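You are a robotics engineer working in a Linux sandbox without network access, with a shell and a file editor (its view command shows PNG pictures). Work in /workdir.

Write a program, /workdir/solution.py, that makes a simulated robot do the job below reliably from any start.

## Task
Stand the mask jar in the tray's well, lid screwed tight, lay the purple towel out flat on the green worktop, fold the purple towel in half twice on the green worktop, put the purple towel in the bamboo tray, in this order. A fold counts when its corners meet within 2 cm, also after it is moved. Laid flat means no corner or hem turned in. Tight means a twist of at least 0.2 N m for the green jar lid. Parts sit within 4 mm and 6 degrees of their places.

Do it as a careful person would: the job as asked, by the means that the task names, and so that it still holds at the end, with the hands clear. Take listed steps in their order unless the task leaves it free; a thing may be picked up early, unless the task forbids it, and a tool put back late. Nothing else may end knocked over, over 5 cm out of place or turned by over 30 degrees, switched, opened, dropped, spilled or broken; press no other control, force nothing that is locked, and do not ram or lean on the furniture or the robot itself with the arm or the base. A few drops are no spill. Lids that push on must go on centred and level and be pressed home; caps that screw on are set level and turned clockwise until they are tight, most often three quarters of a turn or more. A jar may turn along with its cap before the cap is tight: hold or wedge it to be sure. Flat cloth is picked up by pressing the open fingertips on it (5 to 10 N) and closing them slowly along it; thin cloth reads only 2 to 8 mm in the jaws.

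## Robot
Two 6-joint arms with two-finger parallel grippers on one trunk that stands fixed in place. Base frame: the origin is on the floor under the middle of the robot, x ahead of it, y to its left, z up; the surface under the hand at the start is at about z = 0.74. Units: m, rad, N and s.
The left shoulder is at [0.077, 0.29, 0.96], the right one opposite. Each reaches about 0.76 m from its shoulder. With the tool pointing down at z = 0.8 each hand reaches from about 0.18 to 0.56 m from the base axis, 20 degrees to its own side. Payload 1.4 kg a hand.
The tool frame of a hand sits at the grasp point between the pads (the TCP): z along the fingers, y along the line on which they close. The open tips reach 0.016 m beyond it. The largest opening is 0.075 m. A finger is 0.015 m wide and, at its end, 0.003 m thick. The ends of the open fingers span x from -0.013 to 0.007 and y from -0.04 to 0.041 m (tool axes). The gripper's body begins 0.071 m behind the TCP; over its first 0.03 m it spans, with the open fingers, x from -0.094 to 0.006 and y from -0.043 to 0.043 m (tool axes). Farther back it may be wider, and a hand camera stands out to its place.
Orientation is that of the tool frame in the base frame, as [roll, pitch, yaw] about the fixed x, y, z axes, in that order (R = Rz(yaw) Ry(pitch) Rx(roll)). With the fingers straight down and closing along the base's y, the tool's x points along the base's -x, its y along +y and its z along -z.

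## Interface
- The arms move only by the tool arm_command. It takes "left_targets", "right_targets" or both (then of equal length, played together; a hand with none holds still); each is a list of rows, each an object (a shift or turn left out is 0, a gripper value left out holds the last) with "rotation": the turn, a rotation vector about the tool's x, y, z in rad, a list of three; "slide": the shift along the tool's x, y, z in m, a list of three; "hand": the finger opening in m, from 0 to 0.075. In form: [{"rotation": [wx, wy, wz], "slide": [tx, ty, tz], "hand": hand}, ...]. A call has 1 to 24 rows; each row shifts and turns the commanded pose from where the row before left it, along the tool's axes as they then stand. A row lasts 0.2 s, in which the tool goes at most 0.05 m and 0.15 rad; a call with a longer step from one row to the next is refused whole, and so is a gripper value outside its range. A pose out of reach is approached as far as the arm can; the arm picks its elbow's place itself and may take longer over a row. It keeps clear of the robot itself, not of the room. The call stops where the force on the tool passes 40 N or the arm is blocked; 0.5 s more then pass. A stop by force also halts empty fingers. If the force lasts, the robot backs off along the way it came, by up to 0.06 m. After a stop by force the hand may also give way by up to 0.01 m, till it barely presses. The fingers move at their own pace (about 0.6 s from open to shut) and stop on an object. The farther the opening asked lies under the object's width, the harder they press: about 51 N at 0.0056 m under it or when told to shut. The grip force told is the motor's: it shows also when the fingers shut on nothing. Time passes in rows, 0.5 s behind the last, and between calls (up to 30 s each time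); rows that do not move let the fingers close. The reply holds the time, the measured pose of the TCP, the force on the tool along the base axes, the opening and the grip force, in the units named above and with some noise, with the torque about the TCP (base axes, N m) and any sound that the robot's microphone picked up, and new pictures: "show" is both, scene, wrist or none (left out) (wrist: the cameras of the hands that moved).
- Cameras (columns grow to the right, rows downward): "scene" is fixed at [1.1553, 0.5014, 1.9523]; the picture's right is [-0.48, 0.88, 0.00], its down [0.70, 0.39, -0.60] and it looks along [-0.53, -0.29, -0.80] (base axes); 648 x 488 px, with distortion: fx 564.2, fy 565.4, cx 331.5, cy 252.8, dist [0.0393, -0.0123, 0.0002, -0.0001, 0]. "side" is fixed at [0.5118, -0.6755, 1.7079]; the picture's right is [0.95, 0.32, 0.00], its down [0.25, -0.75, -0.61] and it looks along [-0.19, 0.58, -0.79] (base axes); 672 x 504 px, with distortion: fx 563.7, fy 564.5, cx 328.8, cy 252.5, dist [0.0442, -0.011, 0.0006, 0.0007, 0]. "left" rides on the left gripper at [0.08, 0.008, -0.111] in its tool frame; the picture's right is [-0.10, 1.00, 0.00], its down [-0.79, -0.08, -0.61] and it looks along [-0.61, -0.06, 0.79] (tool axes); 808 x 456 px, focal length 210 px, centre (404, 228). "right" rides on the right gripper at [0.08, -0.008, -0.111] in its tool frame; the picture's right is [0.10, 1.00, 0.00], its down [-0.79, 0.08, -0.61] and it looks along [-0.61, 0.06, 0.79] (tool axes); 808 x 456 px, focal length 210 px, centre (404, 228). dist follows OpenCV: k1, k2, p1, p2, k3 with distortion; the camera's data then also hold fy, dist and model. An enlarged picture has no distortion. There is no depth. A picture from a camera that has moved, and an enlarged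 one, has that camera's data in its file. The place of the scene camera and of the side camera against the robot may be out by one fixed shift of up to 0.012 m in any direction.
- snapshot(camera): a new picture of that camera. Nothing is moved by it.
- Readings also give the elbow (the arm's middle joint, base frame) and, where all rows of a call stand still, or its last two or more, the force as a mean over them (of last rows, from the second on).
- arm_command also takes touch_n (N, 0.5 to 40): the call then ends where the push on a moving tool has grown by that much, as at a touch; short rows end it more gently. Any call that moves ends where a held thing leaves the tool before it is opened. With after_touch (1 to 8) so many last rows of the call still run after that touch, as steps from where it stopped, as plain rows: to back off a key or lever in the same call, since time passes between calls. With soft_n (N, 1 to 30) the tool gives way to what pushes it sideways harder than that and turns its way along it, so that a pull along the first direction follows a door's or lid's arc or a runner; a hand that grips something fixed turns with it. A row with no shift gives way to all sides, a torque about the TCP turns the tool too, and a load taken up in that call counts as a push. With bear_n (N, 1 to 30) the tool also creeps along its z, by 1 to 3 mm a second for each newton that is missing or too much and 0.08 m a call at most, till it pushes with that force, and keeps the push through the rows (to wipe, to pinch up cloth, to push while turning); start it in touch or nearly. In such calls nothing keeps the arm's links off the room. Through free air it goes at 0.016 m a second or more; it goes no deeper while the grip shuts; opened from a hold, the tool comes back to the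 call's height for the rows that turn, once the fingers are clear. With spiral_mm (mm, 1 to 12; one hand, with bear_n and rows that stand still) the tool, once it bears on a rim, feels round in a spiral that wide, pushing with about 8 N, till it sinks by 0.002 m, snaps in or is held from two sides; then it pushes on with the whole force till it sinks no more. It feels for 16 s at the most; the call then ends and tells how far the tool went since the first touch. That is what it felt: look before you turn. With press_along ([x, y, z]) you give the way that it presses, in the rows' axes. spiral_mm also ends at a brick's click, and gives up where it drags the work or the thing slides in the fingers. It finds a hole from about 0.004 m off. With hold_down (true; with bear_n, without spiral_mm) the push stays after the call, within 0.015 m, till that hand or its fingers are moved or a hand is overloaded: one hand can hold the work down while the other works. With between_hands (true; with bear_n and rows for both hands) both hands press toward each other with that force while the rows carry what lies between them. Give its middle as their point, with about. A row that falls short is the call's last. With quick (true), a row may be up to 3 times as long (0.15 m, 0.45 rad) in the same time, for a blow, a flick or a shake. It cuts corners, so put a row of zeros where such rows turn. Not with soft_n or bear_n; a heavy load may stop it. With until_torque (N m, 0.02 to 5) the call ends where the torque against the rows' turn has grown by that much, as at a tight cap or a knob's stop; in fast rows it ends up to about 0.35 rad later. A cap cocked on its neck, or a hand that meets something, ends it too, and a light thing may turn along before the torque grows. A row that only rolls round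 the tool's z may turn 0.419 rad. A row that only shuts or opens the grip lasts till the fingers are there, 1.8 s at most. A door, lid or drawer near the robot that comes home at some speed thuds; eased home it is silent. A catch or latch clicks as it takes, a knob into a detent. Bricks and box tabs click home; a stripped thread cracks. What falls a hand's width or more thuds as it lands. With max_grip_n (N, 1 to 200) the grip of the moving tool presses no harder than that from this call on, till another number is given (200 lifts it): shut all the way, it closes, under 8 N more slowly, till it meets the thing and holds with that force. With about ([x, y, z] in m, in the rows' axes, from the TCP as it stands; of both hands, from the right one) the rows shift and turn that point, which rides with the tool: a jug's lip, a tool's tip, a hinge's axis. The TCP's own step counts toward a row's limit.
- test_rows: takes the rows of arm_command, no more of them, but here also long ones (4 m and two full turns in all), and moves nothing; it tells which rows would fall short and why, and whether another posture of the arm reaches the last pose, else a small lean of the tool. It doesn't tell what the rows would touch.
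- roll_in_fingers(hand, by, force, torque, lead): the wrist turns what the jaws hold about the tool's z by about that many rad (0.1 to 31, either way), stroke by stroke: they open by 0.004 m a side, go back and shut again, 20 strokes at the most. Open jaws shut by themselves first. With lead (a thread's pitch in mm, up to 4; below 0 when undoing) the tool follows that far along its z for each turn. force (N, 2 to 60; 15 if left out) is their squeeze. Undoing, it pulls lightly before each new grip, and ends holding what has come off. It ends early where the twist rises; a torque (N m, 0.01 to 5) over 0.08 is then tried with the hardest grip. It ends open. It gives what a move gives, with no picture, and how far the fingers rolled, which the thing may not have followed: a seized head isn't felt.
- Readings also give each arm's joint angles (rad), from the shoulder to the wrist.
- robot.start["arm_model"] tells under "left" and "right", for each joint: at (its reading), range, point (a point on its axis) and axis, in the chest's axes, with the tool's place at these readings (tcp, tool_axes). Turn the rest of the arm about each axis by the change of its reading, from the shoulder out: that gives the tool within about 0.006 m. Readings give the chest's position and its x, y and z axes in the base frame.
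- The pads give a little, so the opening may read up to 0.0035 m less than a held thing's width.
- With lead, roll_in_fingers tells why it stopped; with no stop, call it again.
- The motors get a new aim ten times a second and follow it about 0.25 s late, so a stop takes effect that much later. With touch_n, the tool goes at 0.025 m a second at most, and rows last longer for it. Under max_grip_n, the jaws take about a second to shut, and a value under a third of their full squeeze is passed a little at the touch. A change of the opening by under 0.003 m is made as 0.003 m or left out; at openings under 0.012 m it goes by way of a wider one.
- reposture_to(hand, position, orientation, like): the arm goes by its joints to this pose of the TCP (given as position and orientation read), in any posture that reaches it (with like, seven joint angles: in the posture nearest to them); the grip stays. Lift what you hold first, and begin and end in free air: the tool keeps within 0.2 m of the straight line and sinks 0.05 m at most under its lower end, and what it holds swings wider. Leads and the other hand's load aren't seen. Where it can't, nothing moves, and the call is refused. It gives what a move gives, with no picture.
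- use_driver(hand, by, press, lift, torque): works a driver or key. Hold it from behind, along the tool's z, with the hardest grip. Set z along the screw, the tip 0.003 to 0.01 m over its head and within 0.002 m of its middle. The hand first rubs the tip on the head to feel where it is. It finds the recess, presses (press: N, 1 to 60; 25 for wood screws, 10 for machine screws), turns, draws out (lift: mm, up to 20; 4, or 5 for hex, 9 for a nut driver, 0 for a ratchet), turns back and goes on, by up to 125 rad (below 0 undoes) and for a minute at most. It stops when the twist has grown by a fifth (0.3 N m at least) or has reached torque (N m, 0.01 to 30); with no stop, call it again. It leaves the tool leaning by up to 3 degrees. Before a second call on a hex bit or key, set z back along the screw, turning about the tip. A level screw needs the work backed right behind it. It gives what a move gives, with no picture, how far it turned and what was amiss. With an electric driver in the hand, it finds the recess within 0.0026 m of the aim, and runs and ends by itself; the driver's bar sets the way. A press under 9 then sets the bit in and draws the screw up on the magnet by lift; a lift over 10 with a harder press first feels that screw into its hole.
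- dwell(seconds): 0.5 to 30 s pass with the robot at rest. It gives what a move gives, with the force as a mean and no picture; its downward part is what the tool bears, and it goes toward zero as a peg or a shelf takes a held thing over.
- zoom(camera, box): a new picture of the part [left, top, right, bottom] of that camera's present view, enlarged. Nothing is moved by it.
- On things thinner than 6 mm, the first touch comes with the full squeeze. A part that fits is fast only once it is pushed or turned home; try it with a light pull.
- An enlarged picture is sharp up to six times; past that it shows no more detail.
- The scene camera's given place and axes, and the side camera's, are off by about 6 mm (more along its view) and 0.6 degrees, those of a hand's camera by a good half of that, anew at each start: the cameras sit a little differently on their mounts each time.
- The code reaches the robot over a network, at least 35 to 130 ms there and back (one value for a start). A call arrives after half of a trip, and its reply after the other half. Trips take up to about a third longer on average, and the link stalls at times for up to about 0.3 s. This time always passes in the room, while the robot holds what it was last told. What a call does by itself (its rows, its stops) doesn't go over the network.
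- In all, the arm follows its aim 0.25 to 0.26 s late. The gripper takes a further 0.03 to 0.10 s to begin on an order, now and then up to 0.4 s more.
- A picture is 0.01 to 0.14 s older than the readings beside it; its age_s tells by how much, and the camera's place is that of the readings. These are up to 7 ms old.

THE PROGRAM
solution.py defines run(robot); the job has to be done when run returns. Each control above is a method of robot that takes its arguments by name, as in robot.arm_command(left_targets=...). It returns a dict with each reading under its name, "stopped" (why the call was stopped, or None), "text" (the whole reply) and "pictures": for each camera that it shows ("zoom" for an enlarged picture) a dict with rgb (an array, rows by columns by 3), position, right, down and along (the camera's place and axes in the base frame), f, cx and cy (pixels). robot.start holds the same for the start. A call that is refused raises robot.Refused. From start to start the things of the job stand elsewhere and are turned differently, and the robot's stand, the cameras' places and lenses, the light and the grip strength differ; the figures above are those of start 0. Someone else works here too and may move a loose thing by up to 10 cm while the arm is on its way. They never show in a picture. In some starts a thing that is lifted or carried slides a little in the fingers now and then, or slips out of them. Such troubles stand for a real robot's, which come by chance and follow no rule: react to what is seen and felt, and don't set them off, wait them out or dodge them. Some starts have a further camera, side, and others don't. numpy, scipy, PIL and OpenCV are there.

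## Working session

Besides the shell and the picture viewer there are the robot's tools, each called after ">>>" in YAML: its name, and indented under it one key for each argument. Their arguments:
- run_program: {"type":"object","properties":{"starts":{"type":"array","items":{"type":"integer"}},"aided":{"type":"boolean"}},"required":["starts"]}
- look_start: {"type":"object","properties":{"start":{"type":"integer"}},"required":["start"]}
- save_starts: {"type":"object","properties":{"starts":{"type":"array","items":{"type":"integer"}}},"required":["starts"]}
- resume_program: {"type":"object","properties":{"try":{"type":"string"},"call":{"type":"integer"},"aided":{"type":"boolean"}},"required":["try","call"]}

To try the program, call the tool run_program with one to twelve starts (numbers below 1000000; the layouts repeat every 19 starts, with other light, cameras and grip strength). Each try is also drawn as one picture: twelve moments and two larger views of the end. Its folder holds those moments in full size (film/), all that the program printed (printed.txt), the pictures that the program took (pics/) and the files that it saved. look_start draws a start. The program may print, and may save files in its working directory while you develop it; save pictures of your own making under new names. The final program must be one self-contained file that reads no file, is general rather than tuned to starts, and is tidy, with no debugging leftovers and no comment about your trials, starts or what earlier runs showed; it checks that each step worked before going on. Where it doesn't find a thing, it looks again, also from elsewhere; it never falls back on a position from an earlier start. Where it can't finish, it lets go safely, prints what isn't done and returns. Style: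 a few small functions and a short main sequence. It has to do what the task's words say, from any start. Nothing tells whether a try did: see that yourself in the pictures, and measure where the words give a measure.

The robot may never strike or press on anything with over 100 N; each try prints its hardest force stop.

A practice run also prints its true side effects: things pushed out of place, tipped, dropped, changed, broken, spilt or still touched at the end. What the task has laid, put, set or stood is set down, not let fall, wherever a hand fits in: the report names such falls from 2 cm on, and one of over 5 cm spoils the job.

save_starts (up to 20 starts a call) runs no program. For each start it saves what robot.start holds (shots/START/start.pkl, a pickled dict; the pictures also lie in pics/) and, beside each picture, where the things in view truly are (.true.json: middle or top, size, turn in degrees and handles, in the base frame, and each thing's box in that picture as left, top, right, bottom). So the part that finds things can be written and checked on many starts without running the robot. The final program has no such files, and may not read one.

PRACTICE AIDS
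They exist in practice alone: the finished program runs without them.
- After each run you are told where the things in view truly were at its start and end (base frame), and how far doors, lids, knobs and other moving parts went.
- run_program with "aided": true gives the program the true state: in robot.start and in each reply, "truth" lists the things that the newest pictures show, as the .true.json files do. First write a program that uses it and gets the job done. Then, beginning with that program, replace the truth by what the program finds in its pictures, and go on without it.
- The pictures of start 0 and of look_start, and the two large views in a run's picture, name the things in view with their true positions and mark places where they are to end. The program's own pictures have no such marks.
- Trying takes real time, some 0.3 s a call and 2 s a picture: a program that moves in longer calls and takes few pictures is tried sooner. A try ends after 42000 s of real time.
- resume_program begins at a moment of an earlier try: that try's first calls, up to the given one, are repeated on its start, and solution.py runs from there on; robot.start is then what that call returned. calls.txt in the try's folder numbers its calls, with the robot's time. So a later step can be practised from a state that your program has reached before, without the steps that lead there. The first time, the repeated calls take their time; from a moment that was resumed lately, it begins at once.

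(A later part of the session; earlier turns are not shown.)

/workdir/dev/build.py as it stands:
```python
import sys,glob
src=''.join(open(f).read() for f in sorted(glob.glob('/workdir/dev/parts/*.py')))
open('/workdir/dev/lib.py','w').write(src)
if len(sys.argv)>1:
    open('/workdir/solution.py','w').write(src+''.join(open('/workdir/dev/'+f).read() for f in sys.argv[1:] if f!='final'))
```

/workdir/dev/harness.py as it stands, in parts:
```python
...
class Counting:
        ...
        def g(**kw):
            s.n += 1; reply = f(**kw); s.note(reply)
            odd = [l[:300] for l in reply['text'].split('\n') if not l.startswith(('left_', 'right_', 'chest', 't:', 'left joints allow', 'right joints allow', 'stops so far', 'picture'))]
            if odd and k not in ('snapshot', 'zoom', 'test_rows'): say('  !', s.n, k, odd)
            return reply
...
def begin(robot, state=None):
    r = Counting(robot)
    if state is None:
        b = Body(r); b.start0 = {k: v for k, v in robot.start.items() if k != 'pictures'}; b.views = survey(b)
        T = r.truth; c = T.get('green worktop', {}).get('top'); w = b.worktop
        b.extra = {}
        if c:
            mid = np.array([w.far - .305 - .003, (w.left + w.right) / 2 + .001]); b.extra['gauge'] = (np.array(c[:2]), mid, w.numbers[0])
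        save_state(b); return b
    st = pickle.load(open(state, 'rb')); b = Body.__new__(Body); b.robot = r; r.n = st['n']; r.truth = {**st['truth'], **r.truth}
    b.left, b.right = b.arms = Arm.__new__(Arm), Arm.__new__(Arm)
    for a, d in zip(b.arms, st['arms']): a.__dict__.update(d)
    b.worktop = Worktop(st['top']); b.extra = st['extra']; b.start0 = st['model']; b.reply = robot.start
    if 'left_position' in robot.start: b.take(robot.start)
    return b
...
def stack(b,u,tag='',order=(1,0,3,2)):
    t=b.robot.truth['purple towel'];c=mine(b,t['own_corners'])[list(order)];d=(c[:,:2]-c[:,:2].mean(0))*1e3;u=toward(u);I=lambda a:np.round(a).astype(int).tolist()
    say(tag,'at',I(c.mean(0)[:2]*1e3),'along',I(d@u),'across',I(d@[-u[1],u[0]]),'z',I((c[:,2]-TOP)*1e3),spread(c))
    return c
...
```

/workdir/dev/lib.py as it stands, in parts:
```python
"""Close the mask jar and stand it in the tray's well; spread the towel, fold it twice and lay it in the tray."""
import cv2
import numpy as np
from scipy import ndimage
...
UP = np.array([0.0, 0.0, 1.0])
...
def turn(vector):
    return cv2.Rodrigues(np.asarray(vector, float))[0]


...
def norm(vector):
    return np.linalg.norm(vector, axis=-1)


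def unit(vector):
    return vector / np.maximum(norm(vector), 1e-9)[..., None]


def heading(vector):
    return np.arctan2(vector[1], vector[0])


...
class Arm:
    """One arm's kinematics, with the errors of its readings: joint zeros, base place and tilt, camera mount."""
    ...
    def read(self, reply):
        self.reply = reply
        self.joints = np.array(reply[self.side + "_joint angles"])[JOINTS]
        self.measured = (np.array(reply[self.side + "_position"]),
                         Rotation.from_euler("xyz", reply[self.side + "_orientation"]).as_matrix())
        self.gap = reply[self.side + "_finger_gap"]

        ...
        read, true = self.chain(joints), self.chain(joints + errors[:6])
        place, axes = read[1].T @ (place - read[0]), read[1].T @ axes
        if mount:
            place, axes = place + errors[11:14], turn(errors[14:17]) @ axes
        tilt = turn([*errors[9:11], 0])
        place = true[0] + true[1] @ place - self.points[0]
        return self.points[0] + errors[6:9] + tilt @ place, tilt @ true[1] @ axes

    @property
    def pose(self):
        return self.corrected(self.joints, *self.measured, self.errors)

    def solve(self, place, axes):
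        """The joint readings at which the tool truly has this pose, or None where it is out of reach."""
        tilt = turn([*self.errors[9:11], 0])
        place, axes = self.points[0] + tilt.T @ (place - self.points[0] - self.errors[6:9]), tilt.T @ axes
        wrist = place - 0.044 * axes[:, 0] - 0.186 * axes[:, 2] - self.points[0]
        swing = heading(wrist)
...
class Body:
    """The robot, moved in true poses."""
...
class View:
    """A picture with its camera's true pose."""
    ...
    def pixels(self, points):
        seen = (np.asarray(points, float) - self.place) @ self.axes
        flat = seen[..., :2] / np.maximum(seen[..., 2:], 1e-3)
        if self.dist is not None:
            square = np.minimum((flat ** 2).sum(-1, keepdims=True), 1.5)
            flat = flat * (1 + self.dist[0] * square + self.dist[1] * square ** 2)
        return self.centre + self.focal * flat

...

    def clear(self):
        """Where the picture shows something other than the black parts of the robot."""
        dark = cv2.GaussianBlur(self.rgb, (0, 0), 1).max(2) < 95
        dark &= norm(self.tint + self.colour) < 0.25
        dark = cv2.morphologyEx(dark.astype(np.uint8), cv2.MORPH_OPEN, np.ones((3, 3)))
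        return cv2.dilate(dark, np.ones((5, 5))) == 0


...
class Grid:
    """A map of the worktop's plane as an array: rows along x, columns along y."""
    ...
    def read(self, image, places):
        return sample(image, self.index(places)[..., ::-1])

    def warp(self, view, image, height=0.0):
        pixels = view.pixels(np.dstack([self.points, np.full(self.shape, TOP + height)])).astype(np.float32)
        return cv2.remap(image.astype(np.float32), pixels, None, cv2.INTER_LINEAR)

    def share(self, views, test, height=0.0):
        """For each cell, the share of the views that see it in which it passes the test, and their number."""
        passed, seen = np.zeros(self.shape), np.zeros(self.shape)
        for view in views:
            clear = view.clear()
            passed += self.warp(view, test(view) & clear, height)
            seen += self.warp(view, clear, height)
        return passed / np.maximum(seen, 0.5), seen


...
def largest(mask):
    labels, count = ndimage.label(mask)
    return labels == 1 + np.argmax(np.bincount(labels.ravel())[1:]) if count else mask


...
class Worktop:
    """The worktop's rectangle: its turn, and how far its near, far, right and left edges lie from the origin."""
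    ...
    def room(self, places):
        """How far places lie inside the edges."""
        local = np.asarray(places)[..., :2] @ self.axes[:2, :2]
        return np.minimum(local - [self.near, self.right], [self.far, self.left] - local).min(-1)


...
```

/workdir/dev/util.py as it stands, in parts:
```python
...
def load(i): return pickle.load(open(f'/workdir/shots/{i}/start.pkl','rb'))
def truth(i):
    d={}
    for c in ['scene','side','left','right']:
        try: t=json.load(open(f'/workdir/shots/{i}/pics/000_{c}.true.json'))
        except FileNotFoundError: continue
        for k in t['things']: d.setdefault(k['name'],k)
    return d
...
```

>>> run_program:
  starts: [19,20,21,22,23,24,25,26,27,28]
  aided: true

```text
start 19: the program ran to its end; ended at 18 s after 8 calls; force stops 0; side effects: none; picture: runs/042_start19/film.png
truly, at the start (base frame, m): mask jar middle [0.412, 0.37, 0.764], turned 0.0 degrees; green jar lid middle [0.506, 0.371, 0.747], turned 146.0 degrees; purple towel middle [0.357, 0.093, 0.764], its own corners [[0.27, 0.072, 0.743], [0.391, -0.031, 0.743], [0.471, 0.134, 0.743], [0.257, 0.111, 0.765]], 26% lying open; green worktop top [0.435, -0.012, 0.74], turned -90.0 degrees; tray top [0.301, -0.348, 0.745], turned -90.0 degrees; compact lid middle [0.305, 0.57, 0.814], turned to -0.0 degrees (shut 0.0, open 115.0); blush compact middle [0.305, 0.57, 0.805], turned -90.0 degrees; stray mascara middle [0.395, 0.63, 0.86], turned 0.0 degrees; tester wipe middle [0.404, 0.517, 0.804], its own corners [[0.373, 0.55, 0.803], [0.375, 0.49, 0.803], [0.435, 0.484, 0.803], [0.433, 0.544, 0.803]], 100% lying open; tester brush middle [0.338, 0.687, 0.808], turned 86.0 degrees; tester brush middle [0.338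, 0.727, 0.808], turned 86.0 degrees; glass cloth middle [0.538, 0.588, 0.803], its own corners [[0.459, 0.66, 0.804], [0.467, 0.512, 0.803], [0.614, 0.517, 0.803], [0.606, 0.665, 0.803]], 100% lying open; bamboo tray middle [0.337, -0.348, 0.753], turned -90.0 degrees
truly, at the end (base frame, m): mask jar middle [0.412, 0.37, 0.764], turned 0.0 degrees; green jar lid middle [0.506, 0.371, 0.747], turned 146.0 degrees; purple towel middle [0.357, 0.093, 0.764], its own corners [[0.27, 0.072, 0.743], [0.391, -0.031, 0.743], [0.471, 0.134, 0.743], [0.257, 0.111, 0.765]], 26% lying open; green worktop top [0.435, -0.012, 0.74], turned -90.0 degrees; tray top [0.301, -0.348, 0.745], turned -90.0 degrees; bamboo tray middle [0.337, -0.348, 0.753], turned -90.0 degrees; tester wipe middle [0.404, 0.517, 0.804], its own corners [[0.373, 0.55, 0.803], [0.375, 0.49, 0.803], [0.435, 0.484, 0.803], [0.433, 0.544, 0.803]], 100% lying open; compact lid middle [0.305, 0.57, 0.814], turned to -0.0 degrees (shut 0.0, open 115.0); blush compact middle [0.305, 0.57, 0.805], turned -90.0 degrees; stray mascara middle [0.395, 0.63, 0.86], turned 0.0 degrees; glass cloth middle [0.538, 0.588, 0.803], its own corners [[0.459, 0.66, 0.804], [0.467, 0.512, 0.803], [0.614, 0.517, 0.803], [0.606, 0.665, 0.803]], 100% lying open
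truly, parts that move: compact lid turns from 0 (shut) to 115 (open) degrees: -0 at the start, -0 to -0 on the way, -0 at the end

start 20: the program ran to its end; ended at 17 s after 8 calls; force stops 0; side effects: none; picture: runs/042_start20/film.png
truly, at the start (base frame, m): mask jar middle [0.62, 0.358, 0.764], turned 161.0 degrees; green jar lid middle [0.433, 0.34, 0.747], turned 95.0 degrees; purple towel middle [0.547, 0.082, 0.763], its own corners [[0.455, 0.028, 0.743], [0.62, -0.02, 0.743], [0.675, 0.13, 0.743], [0.455, 0.035, 0.776]], 27% lying open; green worktop top [0.585, 0.038, 0.74], turned -90.0 degrees; tray top [0.451, -0.298, 0.745], turned -90.0 degrees; compact lid middle [0.455, 0.62, 0.814], turned to -0.0 degrees (shut 0.0, open 115.0); blush compact middle [0.455, 0.62, 0.805], turned -90.0 degrees; bamboo tray middle [0.487, -0.298, 0.753], turned -90.0 degrees; tester wipe middle [0.554, 0.567, 0.804], its own corners [[0.523, 0.6, 0.803], [0.525, 0.54, 0.803], [0.585, 0.534, 0.803], [0.583, 0.594, 0.803]], 100% lying open; stray mascara middle [0.545, 0.68, 0.86], turned 0.0 degrees; tester brush middle [0.488, 0.737, 0.808], turned 86.0 degrees; tester brush middle [0.488, 0.777, 0.808], turned 86.0 degrees
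truly, at the end (base frame, m): mask jar middle [0.62, 0.358, 0.764], turned 161.0 degrees; green jar lid middle [0.433, 0.34, 0.747], turned 95.0 degrees; purple towel middle [0.547, 0.082, 0.763], its own corners [[0.455, 0.028, 0.743], [0.62, -0.02, 0.743], [0.675, 0.13, 0.743], [0.455, 0.035, 0.776]], 27% lying open; green worktop top [0.585, 0.038, 0.74], turned -90.0 degrees; tray top [0.451, -0.298, 0.745], turned -90.0 degrees; bamboo tray middle [0.487, -0.298, 0.753], turned -90.0 degrees; pink scent flask middle [0.425, -0.583, 0.774], turned -85.0 degrees; tester wipe middle [0.554, 0.567, 0.804], its own corners [[0.523, 0.6, 0.803], [0.525, 0.54, 0.803], [0.585, 0.534, 0.803], [0.583, 0.594, 0.803]], 100% lying open; compact lid middle [0.455, 0.62, 0.814], turned to -0.0 degrees (shut 0.0, open 115.0); blush compact middle [0.455, 0.62, 0.805], turned -90.0 degrees
truly, parts that move: compact lid turns from 0 (shut) to 115 (open) degrees: -0 at the start, -0 to -0 on the way, -0 at the end

start 21: the program ran to its end; ended at 17 s after 8 calls; force stops 0; side effects: none; picture: runs/042_start21/film.png
truly, at the start (base frame, m): mask jar middle [0.554, 0.383, 0.764], turned -53.0 degrees; green jar lid middle [0.461, 0.219, 0.747], turned -75.0 degrees; purple towel middle [0.354, 0.099, 0.764], its own corners [[0.278, 0.022, 0.743], [0.45, 0.011, 0.743], [0.445, 0.189, 0.754], [0.276, 0.038, 0.772]], 27% lying open; green worktop top [0.435, -0.012, 0.74], turned -90.0 degrees; tray top [0.301, -0.348, 0.745], turned -90.0 degrees; compact lid middle [0.305, 0.57, 0.814], turned to -0.0 degrees (shut 0.0, open 115.0); blush compact middle [0.305, 0.57, 0.805], turned -90.0 degrees; tester wipe middle [0.404, 0.517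, 0.804], its own corners [[0.373, 0.55, 0.803], [0.375, 0.49, 0.803], [0.435, 0.484, 0.803], [0.433, 0.544, 0.803]], 100% lying open; stray mascara middle [0.395, 0.63, 0.86], turned 0.0 degrees; tester brush middle [0.338, 0.687, 0.808], turned 86.0 degrees; tester brush middle [0.338, 0.727, 0.808], turned 86.0 degrees; bamboo tray middle [0.337, -0.348, 0.753], turned -90.0 degrees; glass cloth middle [0.538, 0.588, 0.803], its own corners [[0.459, 0.66, 0.804], [0.467, 0.512, 0.803], [0.614, 0.517, 0.803], [0.606, 0.665, 0.803]], 100% lying open
truly, at the end (base frame, m): mask jar middle [0.554, 0.383, 0.764], turned -53.0 degrees; green jar lid middle [0.461, 0.219, 0.747], turned -75.0 degrees; purple towel middle [0.354, 0.099, 0.764], its own corners [[0.278, 0.022, 0.743], [0.45, 0.011, 0.743], [0.445, 0.189, 0.754], [0.276, 0.038, 0.772]], 27% lying open; green worktop top [0.435, -0.012, 0.74], turned -90.0 degrees; tray top [0.301, -0.348, 0.745], turned -90.0 degrees; bamboo tray middle [0.337, -0.348, 0.753], turned -90.0 degrees; tester wipe middle [0.404, 0.517, 0.804], its own corners [[0.373, 0.55, 0.803], [0.375, 0.49, 0.803], [0.435, 0.484, 0.803], [0.433, 0.544, 0.803]], 100% lying open; compact lid middle [0.305, 0.57, 0.814], turned to -0.0 degrees (shut 0.0, open 115.0); blush compact middle [0.305, 0.57, 0.805], turned -90.0 degrees; stray mascara middle [0.395, 0.63, 0.86], turned 0.0 degrees; glass cloth middle [0.538, 0.588, 0.803], its own corners [[0.459, 0.66, 0.804], [0.467, 0.512, 0.803], [0.614, 0.517, 0.803], [0.606, 0.665, 0.803]], 100% lying open
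truly, parts that move: compact lid turns from 0 (shut) to 115 (open) degrees: -0 at the start, -0 to -0 on the way, -0 at the end

start 22: the program ran to its end; ended at 17 s after 8 calls; force stops 0; side effects: none; picture: runs/042_start22/film.png
truly, at the start (base frame, m): mask jar middle [0.559, 0.282, 0.764], turned 117.0 degrees; green jar lid middle [0.297, 0.427, 0.747], turned 39.0 degrees; purple towel middle [0.525, 0.118, 0.764], its own corners [[0.438, 0.046, 0.743], [0.606, 0.015, 0.743], [0.593, 0.191, 0.762], [0.436, 0.079, 0.773]], 26% lying open; green worktop top [0.535, 0.038, 0.74], turned -90.0 degrees; tray top [0.401, -0.298, 0.745], turned -90.0 degrees; compact lid middle [0.405, 0.62, 0.814], turned to -0.0 degrees (shut 0.0, open 115.0); blush compact middle [0.405, 0.62, 0.805], turned -90.0 degrees; tester wipe middle [0.504, 0.567, 0.804], its own corners [[0.473, 0.6, 0.803], [0.475, 0.54, 0.803], [0.535, 0.534, 0.803], [0.533, 0.594, 0.803]], 100% lying open; stray mascara middle [0.495, 0.68, 0.86], turned 0.0 degrees; tester brush middle [0.438, 0.737, 0.808], turned 86.0 degrees; bamboo tray middle [0.437, -0.298, 0.753], turned -90.0 degrees; tester brush middle [0.438, 0.777, 0.808], turned 86.0 degrees
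truly, at the end (base frame, m): mask jar middle [0.559, 0.282, 0.764], turned 117.0 degrees; green jar lid middle [0.297, 0.427, 0.747], turned 39.0 degrees; purple towel middle [0.525, 0.118, 0.764], its own corners [[0.438, 0.046, 0.743], [0.606, 0.015, 0.743], [0.593, 0.191, 0.762], [0.436, 0.079, 0.773]], 26% lying open; green worktop top [0.535, 0.038, 0.74], turned -90.0 degrees; tray top [0.401, -0.298, 0.745], turned -90.0 degrees; bamboo tray middle [0.437, -0.298, 0.753], turned -90.0 degrees; tester wipe middle [0.504, 0.567, 0.804], its own corners [[0.473, 0.6, 0.803], [0.475, 0.54, 0.803], [0.535, 0.534, 0.803], [0.533, 0.594, 0.803]], 100% lying open; pink scent flask middle [0.375, -0.583, 0.774], turned -85.0 degrees; compact lid middle [0.405, 0.62, 0.814], turned to -0.0 degrees (shut 0.0, open 115.0); blush compact middle [0.405, 0.62, 0.805], turned -90.0 degrees; atomiser pump middle [0.525, -0.603, 0.782], turned -90.0 degrees
truly, parts that move: compact lid turns from 0 (shut) to 115 (open) degrees: -0 at the start, -0 to -0 on the way, -0 at the end

start 23: the program ran to its end; ended at 17 s after 8 calls; force stops 0; side effects: none; picture: runs/042_start23/film.png
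truly, at the start (base frame, m): mask jar middle [0.332, 0.252, 0.764], turned -62.0 degrees; green jar lid middle [0.66, 0.279, 0.747], turned 65.0 degrees; purple towel middle [0.562, 0.068, 0.763], its own corners [[0.467, 0.021, 0.743], [0.619, -0.05, 0.743], [0.712, 0.092, 0.749], [0.469, 0.046, 0.769]], 28% lying open; green worktop top [0.535, -0.012, 0.74], turned -90.0 degrees; tray top [0.401, -0.348, 0.745], turned -90.0 degrees; compact lid middle [0.405, 0.57, 0.814], turned to -0.0 degrees (shut 0.0, open 115.0); blush compact middle [0.405, 0.57, 0.805], turned -90.0 degrees; tester wipe middle [0.504, 0.517, 0.804], its own corners [[0.473, 0.55, 0.803], [0.475, 0.49, 0.803], [0.535, 0.484, 0.803], [0.533, 0.544, 0.803]], 100% lying open; stray mascara middle [0.495, 0.63, 0.86], turned 0.0 degrees; tester brush middle [0.438, 0.687, 0.808], turned 86.0 degrees; tester brush middle [0.438, 0.727, 0.808], turned 86.0 degrees; bamboo tray middle [0.437, -0.348, 0.753], turned -90.0 degrees; glass cloth middle [0.638, 0.588, 0.803], its own corners [[0.559, 0.66, 0.804], [0.567, 0.512, 0.803], [0.714, 0.517, 0.803], [0.706, 0.665, 0.803]], 100% lying open
truly, at the end (base frame, m): mask jar middle [0.332, 0.252, 0.764], turned -62.0 degrees; green jar lid middle [0.66, 0.279, 0.747], turned 65.0 degrees; purple towel middle [0.562, 0.068, 0.763], its own corners [[0.467, 0.021, 0.743], [0.619, -0.05, 0.743], [0.712, 0.092, 0.749], [0.469, 0.046, 0.769]], 28% lying open; green worktop top [0.535, -0.012, 0.74], turned -90.0 degrees; tray top [0.401, -0.348, 0.745], turned -90.0 degrees; bamboo tray middle [0.437, -0.348, 0.753], turned -90.0 degrees; tester wipe middle [0.504, 0.517, 0.804], its own corners [[0.473, 0.55, 0.803], [0.475, 0.49, 0.803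], [0.535, 0.484, 0.803], [0.533, 0.544, 0.803]], 100% lying open; compact lid middle [0.405, 0.57, 0.814], turned to -0.0 degrees (shut 0.0, open 115.0); blush compact middle [0.405, 0.57, 0.805], turned -90.0 degrees; stray mascara middle [0.495, 0.63, 0.86], turned 0.0 degrees
truly, parts that move: compact lid turns from 0 (shut) to 115 (open) degrees: -0 at the start, -0 to -0 on the way, -0 at the end

start 24: the program ran to its end; ended at 17 s after 8 calls; force stops 0; side effects: none; picture: runs/042_start24/film.png
truly, at the start (base frame, m): mask jar middle [0.366, 0.229, 0.764], turned 138.0 degrees; green jar lid middle [0.389, 0.393, 0.747], turned 128.0 degrees; purple towel middle [0.415, 0.008, 0.766], its own corners [[0.326, -0.039, 0.743], [0.478, -0.104, 0.743], [0.521, 0.068, 0.743], [0.326, -0.022, 0.785]], 24% lying open; green worktop top [0.435, -0.012, 0.74], turned -90.0 degrees; tray top [0.301, -0.348, 0.745], turned -90.0 degrees; bamboo tray middle [0.337, -0.348, 0.753], turned -90.0 degrees; tester wipe middle [0.404, 0.517, 0.804], its own corners [[0.373, 0.55, 0.803], [0.375, 0.49, 0.803], [0.435, 0.484, 0.803], [0.433, 0.544, 0.803]], 100% lying open; compact lid middle [0.305, 0.57, 0.814], turned to -0.0 degrees (shut 0.0, open 115.0); blush compact middle [0.305, 0.57, 0.805], turned -90.0 degrees
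truly, at the end (base frame, m): mask jar middle [0.366, 0.229, 0.764], turned 138.0 degrees; green jar lid middle [0.389, 0.393, 0.747], turned 128.0 degrees; purple towel middle [0.415, 0.008, 0.766], its own corners [[0.326, -0.039, 0.743], [0.478, -0.104, 0.743], [0.521, 0.068, 0.743], [0.326, -0.022, 0.785]], 24% lying open; green worktop top [0.435, -0.012, 0.74], turned -90.0 degrees; tray top [0.301, -0.348, 0.745], turned -90.0 degrees; bamboo tray middle [0.337, -0.348, 0.753], turned -90.0 degrees; tester wipe middle [0.404, 0.517, 0.804], its own corners [[0.373, 0.55, 0.803], [0.375, 0.49, 0.803], [0.435, 0.484, 0.803], [0.433, 0.544, 0.803]], 100% lying open; compact lid middle [0.305, 0.57, 0.814], turned to -0.0 degrees (shut 0.0, open 115.0); blush compact middle [0.305, 0.57, 0.805], turned -90.0 degrees; stray mascara middle [0.395, 0.63, 0.86], turned 0.0 degrees; glass cloth middle [0.538, 0.588, 0.803], its own corners [[0.459, 0.66, 0.804], [0.467, 0.512, 0.803], [0.614, 0.517, 0.803], [0.606, 0.665, 0.803]], 100% lying open
truly, parts that move: compact lid turns from 0 (shut) to 115 (open) degrees: -0 at the start, -0 to -0 on the way, -0 at the end

start 25: the program ran to its end; ended at 17 s after 8 calls; force stops 0; side effects: none; picture: runs/042_start25/film.png
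truly, at the start (base frame, m): mask jar middle [0.444, 0.321, 0.764], turned 47.0 degrees; green jar lid middle [0.365, 0.188, 0.747], turned 69.0 degrees; purple towel middle [0.416, 0.055, 0.765], its own corners [[0.322, 0.017, 0.743], [0.462, -0.07, 0.743], [0.534, 0.103, 0.743], [0.313, 0.085, 0.762]], 26% lying open; green worktop top [0.435, -0.012, 0.74], turned -90.0 degrees; tray top [0.301, -0.348, 0.745], turned -90.0 degrees; compact lid middle [0.305, 0.57, 0.814], turned to -0.0 degrees (shut 0.0, open 115.0); blush compact middle [0.305, 0.57, 0.805], turned -90.0 degrees; tester wipe middle [0.404, 0.517, 0.804], its own corners [[0.373, 0.55, 0.803], [0.375, 0.49, 0.803], [0.435, 0.484, 0.803], [0.433, 0.544, 0.803]], 100% lying open; stray mascara middle [0.395, 0.63, 0.86], turned 0.0 degrees; tester brush middle [0.338, 0.687, 0.808], turned 86.0 degrees; bamboo tray middle [0.337, -0.348, 0.753], turned -90.0 degrees; tester brush middle [0.338, 0.727, 0.808], turned 86.0 degrees; glass cloth middle [0.538, 0.588, 0.803], its own corners [[0.459, 0.66, 0.804], [0.467, 0.512, 0.803], [0.614, 0.517, 0.803], [0.606, 0.665, 0.803]], 100% lying open
truly, at the end (base frame, m): mask jar middle [0.444, 0.321, 0.764], turned 47.0 degrees; green jar lid middle [0.365, 0.188, 0.747], turned 69.0 degrees; purple towel middle [0.416, 0.055, 0.765], its own corners [[0.322, 0.017, 0.743], [0.462, -0.07, 0.743], [0.534, 0.103, 0.743], [0.313, 0.085, 0.762]], 26% lying open; green worktop top [0.435, -0.012, 0.74], turned -90.0 degrees; tray top [0.301, -0.348, 0.745], turned -90.0 degrees; bamboo tray middle [0.337, -0.348, 0.753], turned -90.0 degrees; tester wipe middle [0.404, 0.517, 0.804], its own corners [[0.373, 0.55, 0.803], [0.375, 0.49, 0.803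], [0.435, 0.484, 0.803], [0.433, 0.544, 0.803]], 100% lying open; compact lid middle [0.305, 0.57, 0.814], turned to -0.0 degrees (shut 0.0, open 115.0); blush compact middle [0.305, 0.57, 0.805], turned -90.0 degrees; stray mascara middle [0.395, 0.63, 0.86], turned 0.0 degrees; glass cloth middle [0.538, 0.588, 0.803], its own corners [[0.459, 0.66, 0.804], [0.467, 0.512, 0.803], [0.614, 0.517, 0.803], [0.606, 0.665, 0.803]], 100% lying open
truly, parts that move: compact lid turns from 0 (shut) to 115 (open) degrees: -0 at the start, -0 to -0 on the way, -0 at the end

start 26: the program ran to its end; ended at 17 s after 8 calls; force stops 0; side effects: none; picture: runs/042_start26/film.png
truly, at the start (base frame, m): mask jar middle [0.315, 0.23, 0.764], turned 95.0 degrees; green jar lid middle [0.519, 0.296, 0.747], turned -33.0 degrees; purple towel middle [0.552, 0.049, 0.764], its own corners [[0.462, 0.003, 0.743], [0.617, -0.064, 0.743], [0.69, 0.079, 0.754], [0.458, 0.025, 0.762]], 26% lying open; green worktop top [0.535, -0.012, 0.74], turned -90.0 degrees; tray top [0.401, -0.348, 0.745], turned -90.0 degrees; compact lid middle [0.405, 0.57, 0.814], turned to -0.0 degrees (shut 0.0, open 115.0); blush compact middle [0.405, 0.57, 0.805], turned -90.0 degrees; stray mascara middle [0.495, 0.63, 0.86], turned 0.0 degrees; tester wipe middle [0.504, 0.517, 0.804], its own corners [[0.473, 0.55, 0.803], [0.475, 0.49, 0.803], [0.535, 0.484, 0.803], [0.533, 0.544, 0.803]], 100% lying open; bamboo tray middle [0.437, -0.348, 0.753], turned -90.0 degrees; tester brush middle [0.438, 0.687, 0.808], turned 86.0 degrees; tester brush middle [0.438, 0.727, 0.808], turned 86.0 degrees
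truly, at the end (base frame, m): mask jar middle [0.315, 0.23, 0.764], turned 95.0 degrees; green jar lid middle [0.519, 0.296, 0.747], turned -33.0 degrees; purple towel middle [0.552, 0.049, 0.764], its own corners [[0.462, 0.003, 0.743], [0.617, -0.064, 0.743], [0.69, 0.079, 0.754], [0.458, 0.025, 0.762]], 26% lying open; green worktop top [0.535, -0.012, 0.74], turned -90.0 degrees; tray top [0.401, -0.348, 0.745], turned -90.0 degrees; bamboo tray middle [0.437, -0.348, 0.753], turned -90.0 degrees; tester wipe middle [0.504, 0.517, 0.804], its own corners [[0.473, 0.55, 0.803], [0.475, 0.49, 0.803], [0.535, 0.484, 0.803], [0.533, 0.544, 0.803]], 100% lying open; compact lid middle [0.405, 0.57, 0.814], turned to -0.0 degrees (shut 0.0, open 115.0); blush compact middle [0.405, 0.57, 0.805], turned -90.0 degrees; stray mascara middle [0.495, 0.63, 0.86], turned 0.0 degrees; pink scent flask middle [0.375, -0.633, 0.774], turned -85.0 degrees
truly, parts that move: compact lid turns from 0 (shut) to 115 (open) degrees: -0 at the start, -0 to -0 on the way, -0 at the end

start 27: the program ran to its end; ended at 17 s after 8 calls; force stops 0; side effects: none; picture: runs/042_start27/film.png
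truly, at the start (base frame, m): mask jar middle [0.354, 0.429, 0.764], turned 153.0 degrees; green jar lid middle [0.437, 0.304, 0.747], turned 157.0 degrees; purple towel middle [0.411, 0.114, 0.766], its own corners [[0.325, 0.094, 0.743], [0.444, -0.008, 0.743], [0.517, 0.142, 0.748], [0.324, 0.095, 0.792]], 24% lying open; green worktop top [0.485, 0.038, 0.74], turned -90.0 degrees; tray top [0.351, -0.298, 0.745], turned -90.0 degrees; bamboo tray middle [0.387, -0.298, 0.753], turned -90.0 degrees
truly, at the end (base frame, m): mask jar middle [0.354, 0.429, 0.764], turned 153.0 degrees; green jar lid middle [0.437, 0.304, 0.747], turned 157.0 degrees; purple towel middle [0.411, 0.114, 0.766], its own corners [[0.325, 0.094, 0.743], [0.444, -0.008, 0.743], [0.517, 0.142, 0.748], [0.324, 0.095, 0.792]], 24% lying open; green worktop top [0.485, 0.038, 0.74], turned -90.0 degrees; tray top [0.351, -0.298, 0.745], turned -90.0 degrees; bamboo tray middle [0.387, -0.298, 0.753], turned -90.0 degrees; tester wipe middle [0.454, 0.567, 0.804], its own corners [[0.423, 0.6, 0.803], [0.425, 0.54, 0.803], [0.485, 0.534, 0.803], [0.483, 0.594, 0.803]], 100% lying open; pink scent flask middle [0.325, -0.583, 0.774], turned -85.0 degrees; compact lid middle [0.355, 0.62, 0.814], turned to -0.0 degrees (shut 0.0, open 115.0); blush compact middle [0.355, 0.62, 0.805], turned -90.0 degrees; atomiser pump middle [0.475, -0.603, 0.782], turned -90.0 degrees
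truly, parts that move: compact lid turns from 0 (shut) to 115 (open) degrees: -0 at the start, -0 to -0 on the way, -0 at the end

start 28: the program ran to its end; ended at 17 s after 8 calls; force stops 0; side effects: none; picture: runs/042_start28/film.png
truly, at the start (base frame, m): mask jar middle [0.371, 0.307, 0.764], turned 146.0 degrees; green jar lid middle [0.294, 0.088, 0.747], turned -149.0 degrees; purple towel middle [0.428, 0.023, 0.763], its own corners [[0.337, -0.041, 0.743], [0.503, -0.078, 0.743], [0.504, 0.11, 0.756], [0.35, -0.041, 0.781]], 26% lying open; green worktop top [0.485, -0.062, 0.74], turned -90.0 degrees; tray top [0.351, -0.397, 0.745], turned -90.0 degrees; bamboo tray middle [0.387, -0.397, 0.753], turned -90.0 degrees; tester wipe middle [0.454, 0.467, 0.804], its own corners [[0.423, 0.5, 0.803], [0.425, 0.44, 0.803], [0.485, 0.434, 0.803], [0.483, 0.494, 0.803]], 100% lying open; compact lid middle [0.355, 0.52, 0.814], turned to -0.0 degrees (shut 0.0, open 115.0)
truly, at the end (base frame, m): mask jar middle [0.371, 0.307, 0.764], turned 146.0 degrees; green jar lid middle [0.294, 0.088, 0.747], turned -149.0 degrees; purple towel middle [0.428, 0.023, 0.763], its own corners [[0.337, -0.041, 0.743], [0.503, -0.078, 0.743], [0.504, 0.11, 0.756], [0.35, -0.041, 0.781]], 26% lying open; green worktop top [0.485, -0.062, 0.74], turned -90.0 degrees; tray top [0.351, -0.397, 0.745], turned -90.0 degrees; bamboo tray middle [0.387, -0.397, 0.753], turned -90.0 degrees; tester wipe middle [0.454, 0.467, 0.804], its own corners [[0.423, 0.5, 0.803], [0.425, 0.44, 0.803], [0.485, 0.434, 0.803], [0.483, 0.494, 0.803]], 100% lying open; compact lid middle [0.355, 0.52, 0.814], turned to -0.0 degrees (shut 0.0, open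 115.0); blush compact middle [0.355, 0.52, 0.805], turned -90.0 degrees; stray mascara middle [0.445, 0.58, 0.86], turned 0.0 degrees; glass cloth middle [0.588, 0.538, 0.803], its own corners [[0.509, 0.61, 0.804], [0.517, 0.462, 0.803], [0.664, 0.467, 0.803], [0.656, 0.615, 0.803]], 100% lying open; tester brush middle [0.388, 0.637, 0.808], turned 86.0 degrees
truly, parts that move: compact lid turns from 0 (shut) to 115 (open) degrees: -0 at the start, -0 to -0 on the way, -0 at the end
```

```bash
cd /workdir/runs; for d in 042*; do echo $d $(tail -1 $d/dev.txt); done
```

```text
042_start19 time 54.204819679260254 [ -3.8 149.5 746. -475.6 448.7]
042_start20 time 53.69875192642212 [ 12.5 273.8 890.4 -422.2 497.7]
042_start21 time 54.390052318573 [ -6.5 126.7 743.5 -474.7 448.4]
042_start22 time 53.957242250442505 [ -2.6 236.5 855.3 -422.3 499.6]
042_start23 time 38.00417613983154 [ -1.9 229.6 845.5 -470.8 448.6]
042_start24 time 36.217273473739624 [ -7.1 137.9 752.4 -472.6 448.3]
042_start25 time 51.29690098762512 [ -2.8 125.3 741.4 -471.2 449.1]
042_start26 time 51.1874315738678 [ -0.7 226.7 822. -472.7 446. ]
042_start27 time 36.731571197509766 [ -12.6 182.6 798.9 -422.9 496.5]
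042_start28 time 40.2246367931366 [ -3.8 161.4 779.6 -525.9 394.7]
```

```bash
cd /workdir/dev; python3 - <<'E'
import re
p='parts/b_vision.py';s=open(p).read()
s=s.replace('''    @property
    def tint(self):''','''    @cached_property
    def tint(self):''')
s=s.replace('''    def clear(self):
''','''    @cached_property
    def clear(self):
''').replace('view.clear()','view.clear')
s=s.replace('''            clear = view.clear
            passed += self.warp(view, test(view) & clear, height)
            seen += self.warp(view, clear, height)''','''            passed += self.warp(view, test(view) & view.clear, height)
            seen += self.warp(view, view.clear, height)''')
open(p,'w').write(s)
p='parts/a_motion.py';s=open(p).read()
s=s.replace('import cv2\n','from functools import cached_property\n\nimport cv2\n',1)
open(p,'w').write(s)
p='harness.py';s=open(p).read()
s=s.replace("        T = r.truth;","        keep_all('views',b.views)\n        T = r.truth;")
s+='''
def keep_all(name,views):
    pickle.dump([dict(rgb=v.rgb, focal=v.focal, centre=v.centre, dist=v.dist, place=v.place, axes=v.axes, colour=v.colour, arm=v.arm.side) for v in views],open(name+'.pkl','wb'))
'''
open(p,'w').write(s)
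open('util.py','a').write('''
def lviews(path):
    import lib
    out=[]
    for d in pickle.load(open(path,'rb')):
        v=lib.View.__new__(lib.View);v.__dict__.update(d);out.append(v)
    return out
def lstate(run,n=8):
    import lib
    st=pickle.load(open(f'/workdir/runs/{run}/state_{n}.pkl','rb'));b=lib.Body.__new__(lib.Body)
    b.left,b.right=b.arms=lib.Arm.__new__(lib.Arm),lib.Arm.__new__(lib.Arm)
    for a,d in zip(b.arms,st['arms']): a.__dict__.update(d)
    b.worktop=lib.Worktop(st['top']);b.truth=st['truth'];c,mid,yaw=st['extra']['gauge']
    def mine(p):
        p=np.array(p,float);o=p.copy();o[...,:2]=(p[...,:2]-c+mid)@lib.turn([0,0,yaw])[:2,:2].T;return o
    b.mine=mine;return b
''')
E
cat > parts/c_things.py <<'E'


# ---------------------------------------------------------------- finding the jar, its lid and the tray

def is_lid(view):
    return (view.tint[..., 0] > 0.2) & (view.tint[..., 1] > 0.05)


def is_jar(view):
    return (norm(view.tint - [-0.21, -0.14]) < 0.1) | (norm(view.tint - [-0.11, 0.06]) < 0.06)


def is_tray(view):
    return norm(view.tint - [-0.44, 0.29]) < 0.25


def is_towel(view):
    return norm(view.tint - [-0.54, -0.78]) < 0.4


class Round:
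    """A round thing: the test for its colour, the height at which it is held, and its edges as radius and height."""

    def __init__(self, name, test, level, circles):
        self.name, self.test, self.level = name, test, level
        angles = np.linspace(0, 2 * np.pi, 48, endpoint=False)
        self.outward = np.tile(np.c_[np.cos(angles), np.sin(angles), 0 * angles], (len(circles), 1))
        radius, height = np.repeat(circles, len(angles), axis=0).T
        self.points = radius[:, None] * self.outward + height[:, None] * UP
        self.height = height.max()


LID = Round("the lid", is_lid, 0.009, [(0.028, 0.014), (0.028, 0.0)])
OPEN_JAR = Round("the jar", is_jar, 0.024, [(0.0238, 0.048), (0.0205, 0.048), (0.027, 0.036), (0.027, 0.001)])
SHUT_JAR = Round("the closed jar", is_lid, 0.043, [(0.028, 0.053), (0.028, 0.039), (0.027, 0.001)])
WELL = Round("the well", is_tray, 0.02, [(0.0333, 0.0225), (0.0302, 0.0225), (0.028, 0.0195), (0.028, 0.005)])


def spot(body, views, thing):
    """Where the views show a patch of the thing's colour and size over the worktop, or None."""
    grid = Grid(cell=0.003)
    share = grid.share(views, thing.test, 0.8 * thing.height)[0]
    score = ndimage.gaussian_filter(share, 0.018 / grid.cell) - ndimage.gaussian_filter(share, 0.035 / grid.cell)
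    score *= body.worktop.room(grid.points) > 0.01
    return grid.points.reshape(-1, 2)[score.argmax()] if score.max() > 0.17 else None


def match(view, thing, pose, ways, reach, seen):
    """Shifts a thing's pose along two ways till its circles lie on edges of the view; gives it and how well they do."""
    place, axes = pose
    points, outward = thing.points @ axes.T, thing.outward @ axes.T
    scale = view.focal[0] / norm(place - view.place)
    for step, count in ((0.001, round(reach / 0.001)), (0.00025, 5)):
        logs = np.log(cv2.GaussianBlur(view.rgb.astype(np.float32), (0, 0), 0.7 + 0.5 * step * scale) + 20)
        logs[~seen] = np.nan
        steps = step * np.arange(-count, count + 1)
        places = place + np.stack(np.meshgrid(steps, steps), -1).reshape(-1, 2) @ ways
        sides = [cv2.remap(logs, view.pixels(places[:, None] + points + way * (step + 0.0003) * outward).astype(np.float32),
                           None, cv2.INTER_LINEAR, borderValue=(np.nan,) * 3) for way in (-1, 1)]
        scores = np.nan_to_num(np.sqrt(norm(sides[0] - sides[1]))).mean(1)
        place = places[scores.argmax()]
    return place, scores.max()


def find_tray(body, views):
    """The middle of the tray and the way from its big compartment to its well, or None."""
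    grid = Grid()
    mask = (grid.share(views, is_tray, 0.024)[0] > 0.5) & (body.worktop.room(grid.points) > -0.02)
    mask = largest(ndimage.binary_opening(ndimage.binary_closing(mask, iterations=3), iterations=3))
    if mask.sum() * grid.cell ** 2 < 0.04:
        return None
    corners = cv2.boxPoints(cv2.minAreaRect(np.float32(grid.points[mask] * 1000))) / 1000
    along = max(corners[1] - corners[0], corners[2] - corners[1], key=norm)
    return corners.mean(0), unit(along) * np.sign(along[0]), norm(corners - np.roll(corners, 1, 0))[:2]
E
python3 build.py; cat > v7.py <<'E'
from util import *
from lib import *
import glob,time
np.set_printoptions(precision=1,suppress=True)
for d in sorted(glob.glob('/workdir/runs/042*')):
    run=d.split('/')[-1];b=lstate(run);vs=lviews(d+'/views.pkl');t=time.time();out=[]
    for th,n in((LID,'green jar lid'),(OPEN_JAR,'mask jar')):
        p=spot(b,vs,th);T=b.mine(b.truth[n]['centre'])[:2]
        grid=Grid(cell=.003);share = grid.share(vs, th.test, 0.8 * th.height)[0]
        score = ndimage.gaussian_filter(share, 6) - ndimage.gaussian_filter(share, 11.7);score *= b.worktop.room(grid.points) > 0.01
        near=norm(grid.points-T)<.05
        one=[spot(b,[v],th) for v in vs[:8]]
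        out+=[(p-T)*1e3,round(score[near].max(),2),round(score[~near].max(),2),[None if q is None else int(norm(q-T)*1e3) for q in one]]
    m,a,s=find_tray(b,vs)
    print(run[-2:],*out,'tray',(m-b.mine(b.truth['bamboo tray']['centre'])[:2])*1e3,round(np.degrees(heading(a)-b.worktop.numbers[0]),1),s*1e3)
E
python3 v7.py
```

```text
19 [ 4.6 -1.6] 0.43 0.0 [17, 6, 7, 7, 4, 4, 4, 4] [ 5.6 -3.9] 0.3 0.23 [3, 8, 784, 11, 5, 8, 5, 5] tray [-15.7   3.8] 0.2 [232. 386.]
20 [-1.2 -3.1] 0.42 0.0 [4, 3, 1, 1, 4, 5, 5, 4] [-4.9 -5.4] 0.37 0.16 [5, 520, 1, 2, 269, 7, 532, 267] tray [-2.  11.7] 0.5 [347.8 217.9]
21 [1.  4.1] 0.37 0.0 [5, 2, 4, 7, 4, 2, None, 2] [-417.  -303.3] 0.27 0.31 [9, 0, 2, 2, 2, 2, 3, 3] tray [-2.3 10.3] 0.4 [228. 346.]
22 [-2.4 -6.8] 0.33 0.02 [5, None, None, None, 2, 2, 6, 4] [-6.  -2.2] 0.37 0.15 [9, 6, 6, 3, 6, 9, 645, 372] tray [-3.5 -1.5] 0.1 [198. 346.]
23 [-4.   0.3] 0.38 0.0 [6, 3, 1, 3, 11, 3, None, None] [ 0.1 -0.3] 0.38 0.16 [2, 696, 0, 696, 0, 0, 2, 2] tray [-1.6  0.3] 0.7 [346.  196.2]
24 [-0.2 -3. ] 0.44 0.02 [3, 14, None, None, 0, 3, 6, 3] [-0.  -1.2] 0.4 0.22 [1, 3, 3, 9, 1, 3, 3, 1] tray [-3.   0.6] 0.4 [230. 350.]
25 [-2.   1.1] 0.36 0.0 [10, 2, 13, 14, 4, 2, 2, 2] [-0.3 -2.7] 0.38 0.16 [4, 2, 0, 0, 0, 0, 2, 4] tray [-7.1  2.5] -1.6 [225.2 359. ]Traceback (most recent call last):
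  File "/workdir/dev/v7.py", line 13, in <module>
    out+=[(p-T)*1e3,round(score[near].max(),2),round(score[~near].max(),2),[None if q is None else int(norm(q-T)*1e3) for q in one]]
           ~^~
TypeError: unsupported operand type(s) for -: 'NoneType' and 'float'
```

```bash
cd /workdir/dev; cat > v8.py <<'E'
from util import *
from lib import *
ims=[]
for n in (19,21,26):
    d=f'/workdir/runs/042_start{n}';b=lstate(d.split('/')[-1]);vs=lviews(d+'/views.pkl');g=Grid((.08,-.55),(.95,.55),.003)
    I=np.dstack([g.share(vs,is_tray,.024)[0],g.share(vs,is_lid,.011)[0],g.share(vs,is_jar,.038)[0]])
    I[...,0:2]+=g.share(vs,is_towel,.01)[0][...,None]*.4
    ims.append((np.clip(I,0,1)*255).astype(np.uint8)[::-1,::-1]);print(vs[0].colour,vs[8].colour)
a=np.hstack(ims)
vs=lviews('/workdir/runs/042_start26/views.pkl');v2=lviews('/workdir/runs/042_start21/views.pkl')
c=np.hstack([cv2.resize(v.rgb[::-1,::-1],(a.shape[1]//2,310)) for v in (vs[3],v2[1])])
cv2.imwrite('/workdir/pics/m.png',np.vstack([a[:,:c.shape[1]],c])[...,::-1])
E
python3 v8.py
```

```text
[0.20387077 0.19254684] [0.21071482 0.18071222]
[0.24288201 0.10935116] [0.27382565 0.12216616]
[0.30052805 0.05129147] [0.19603825 0.16987944]
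```

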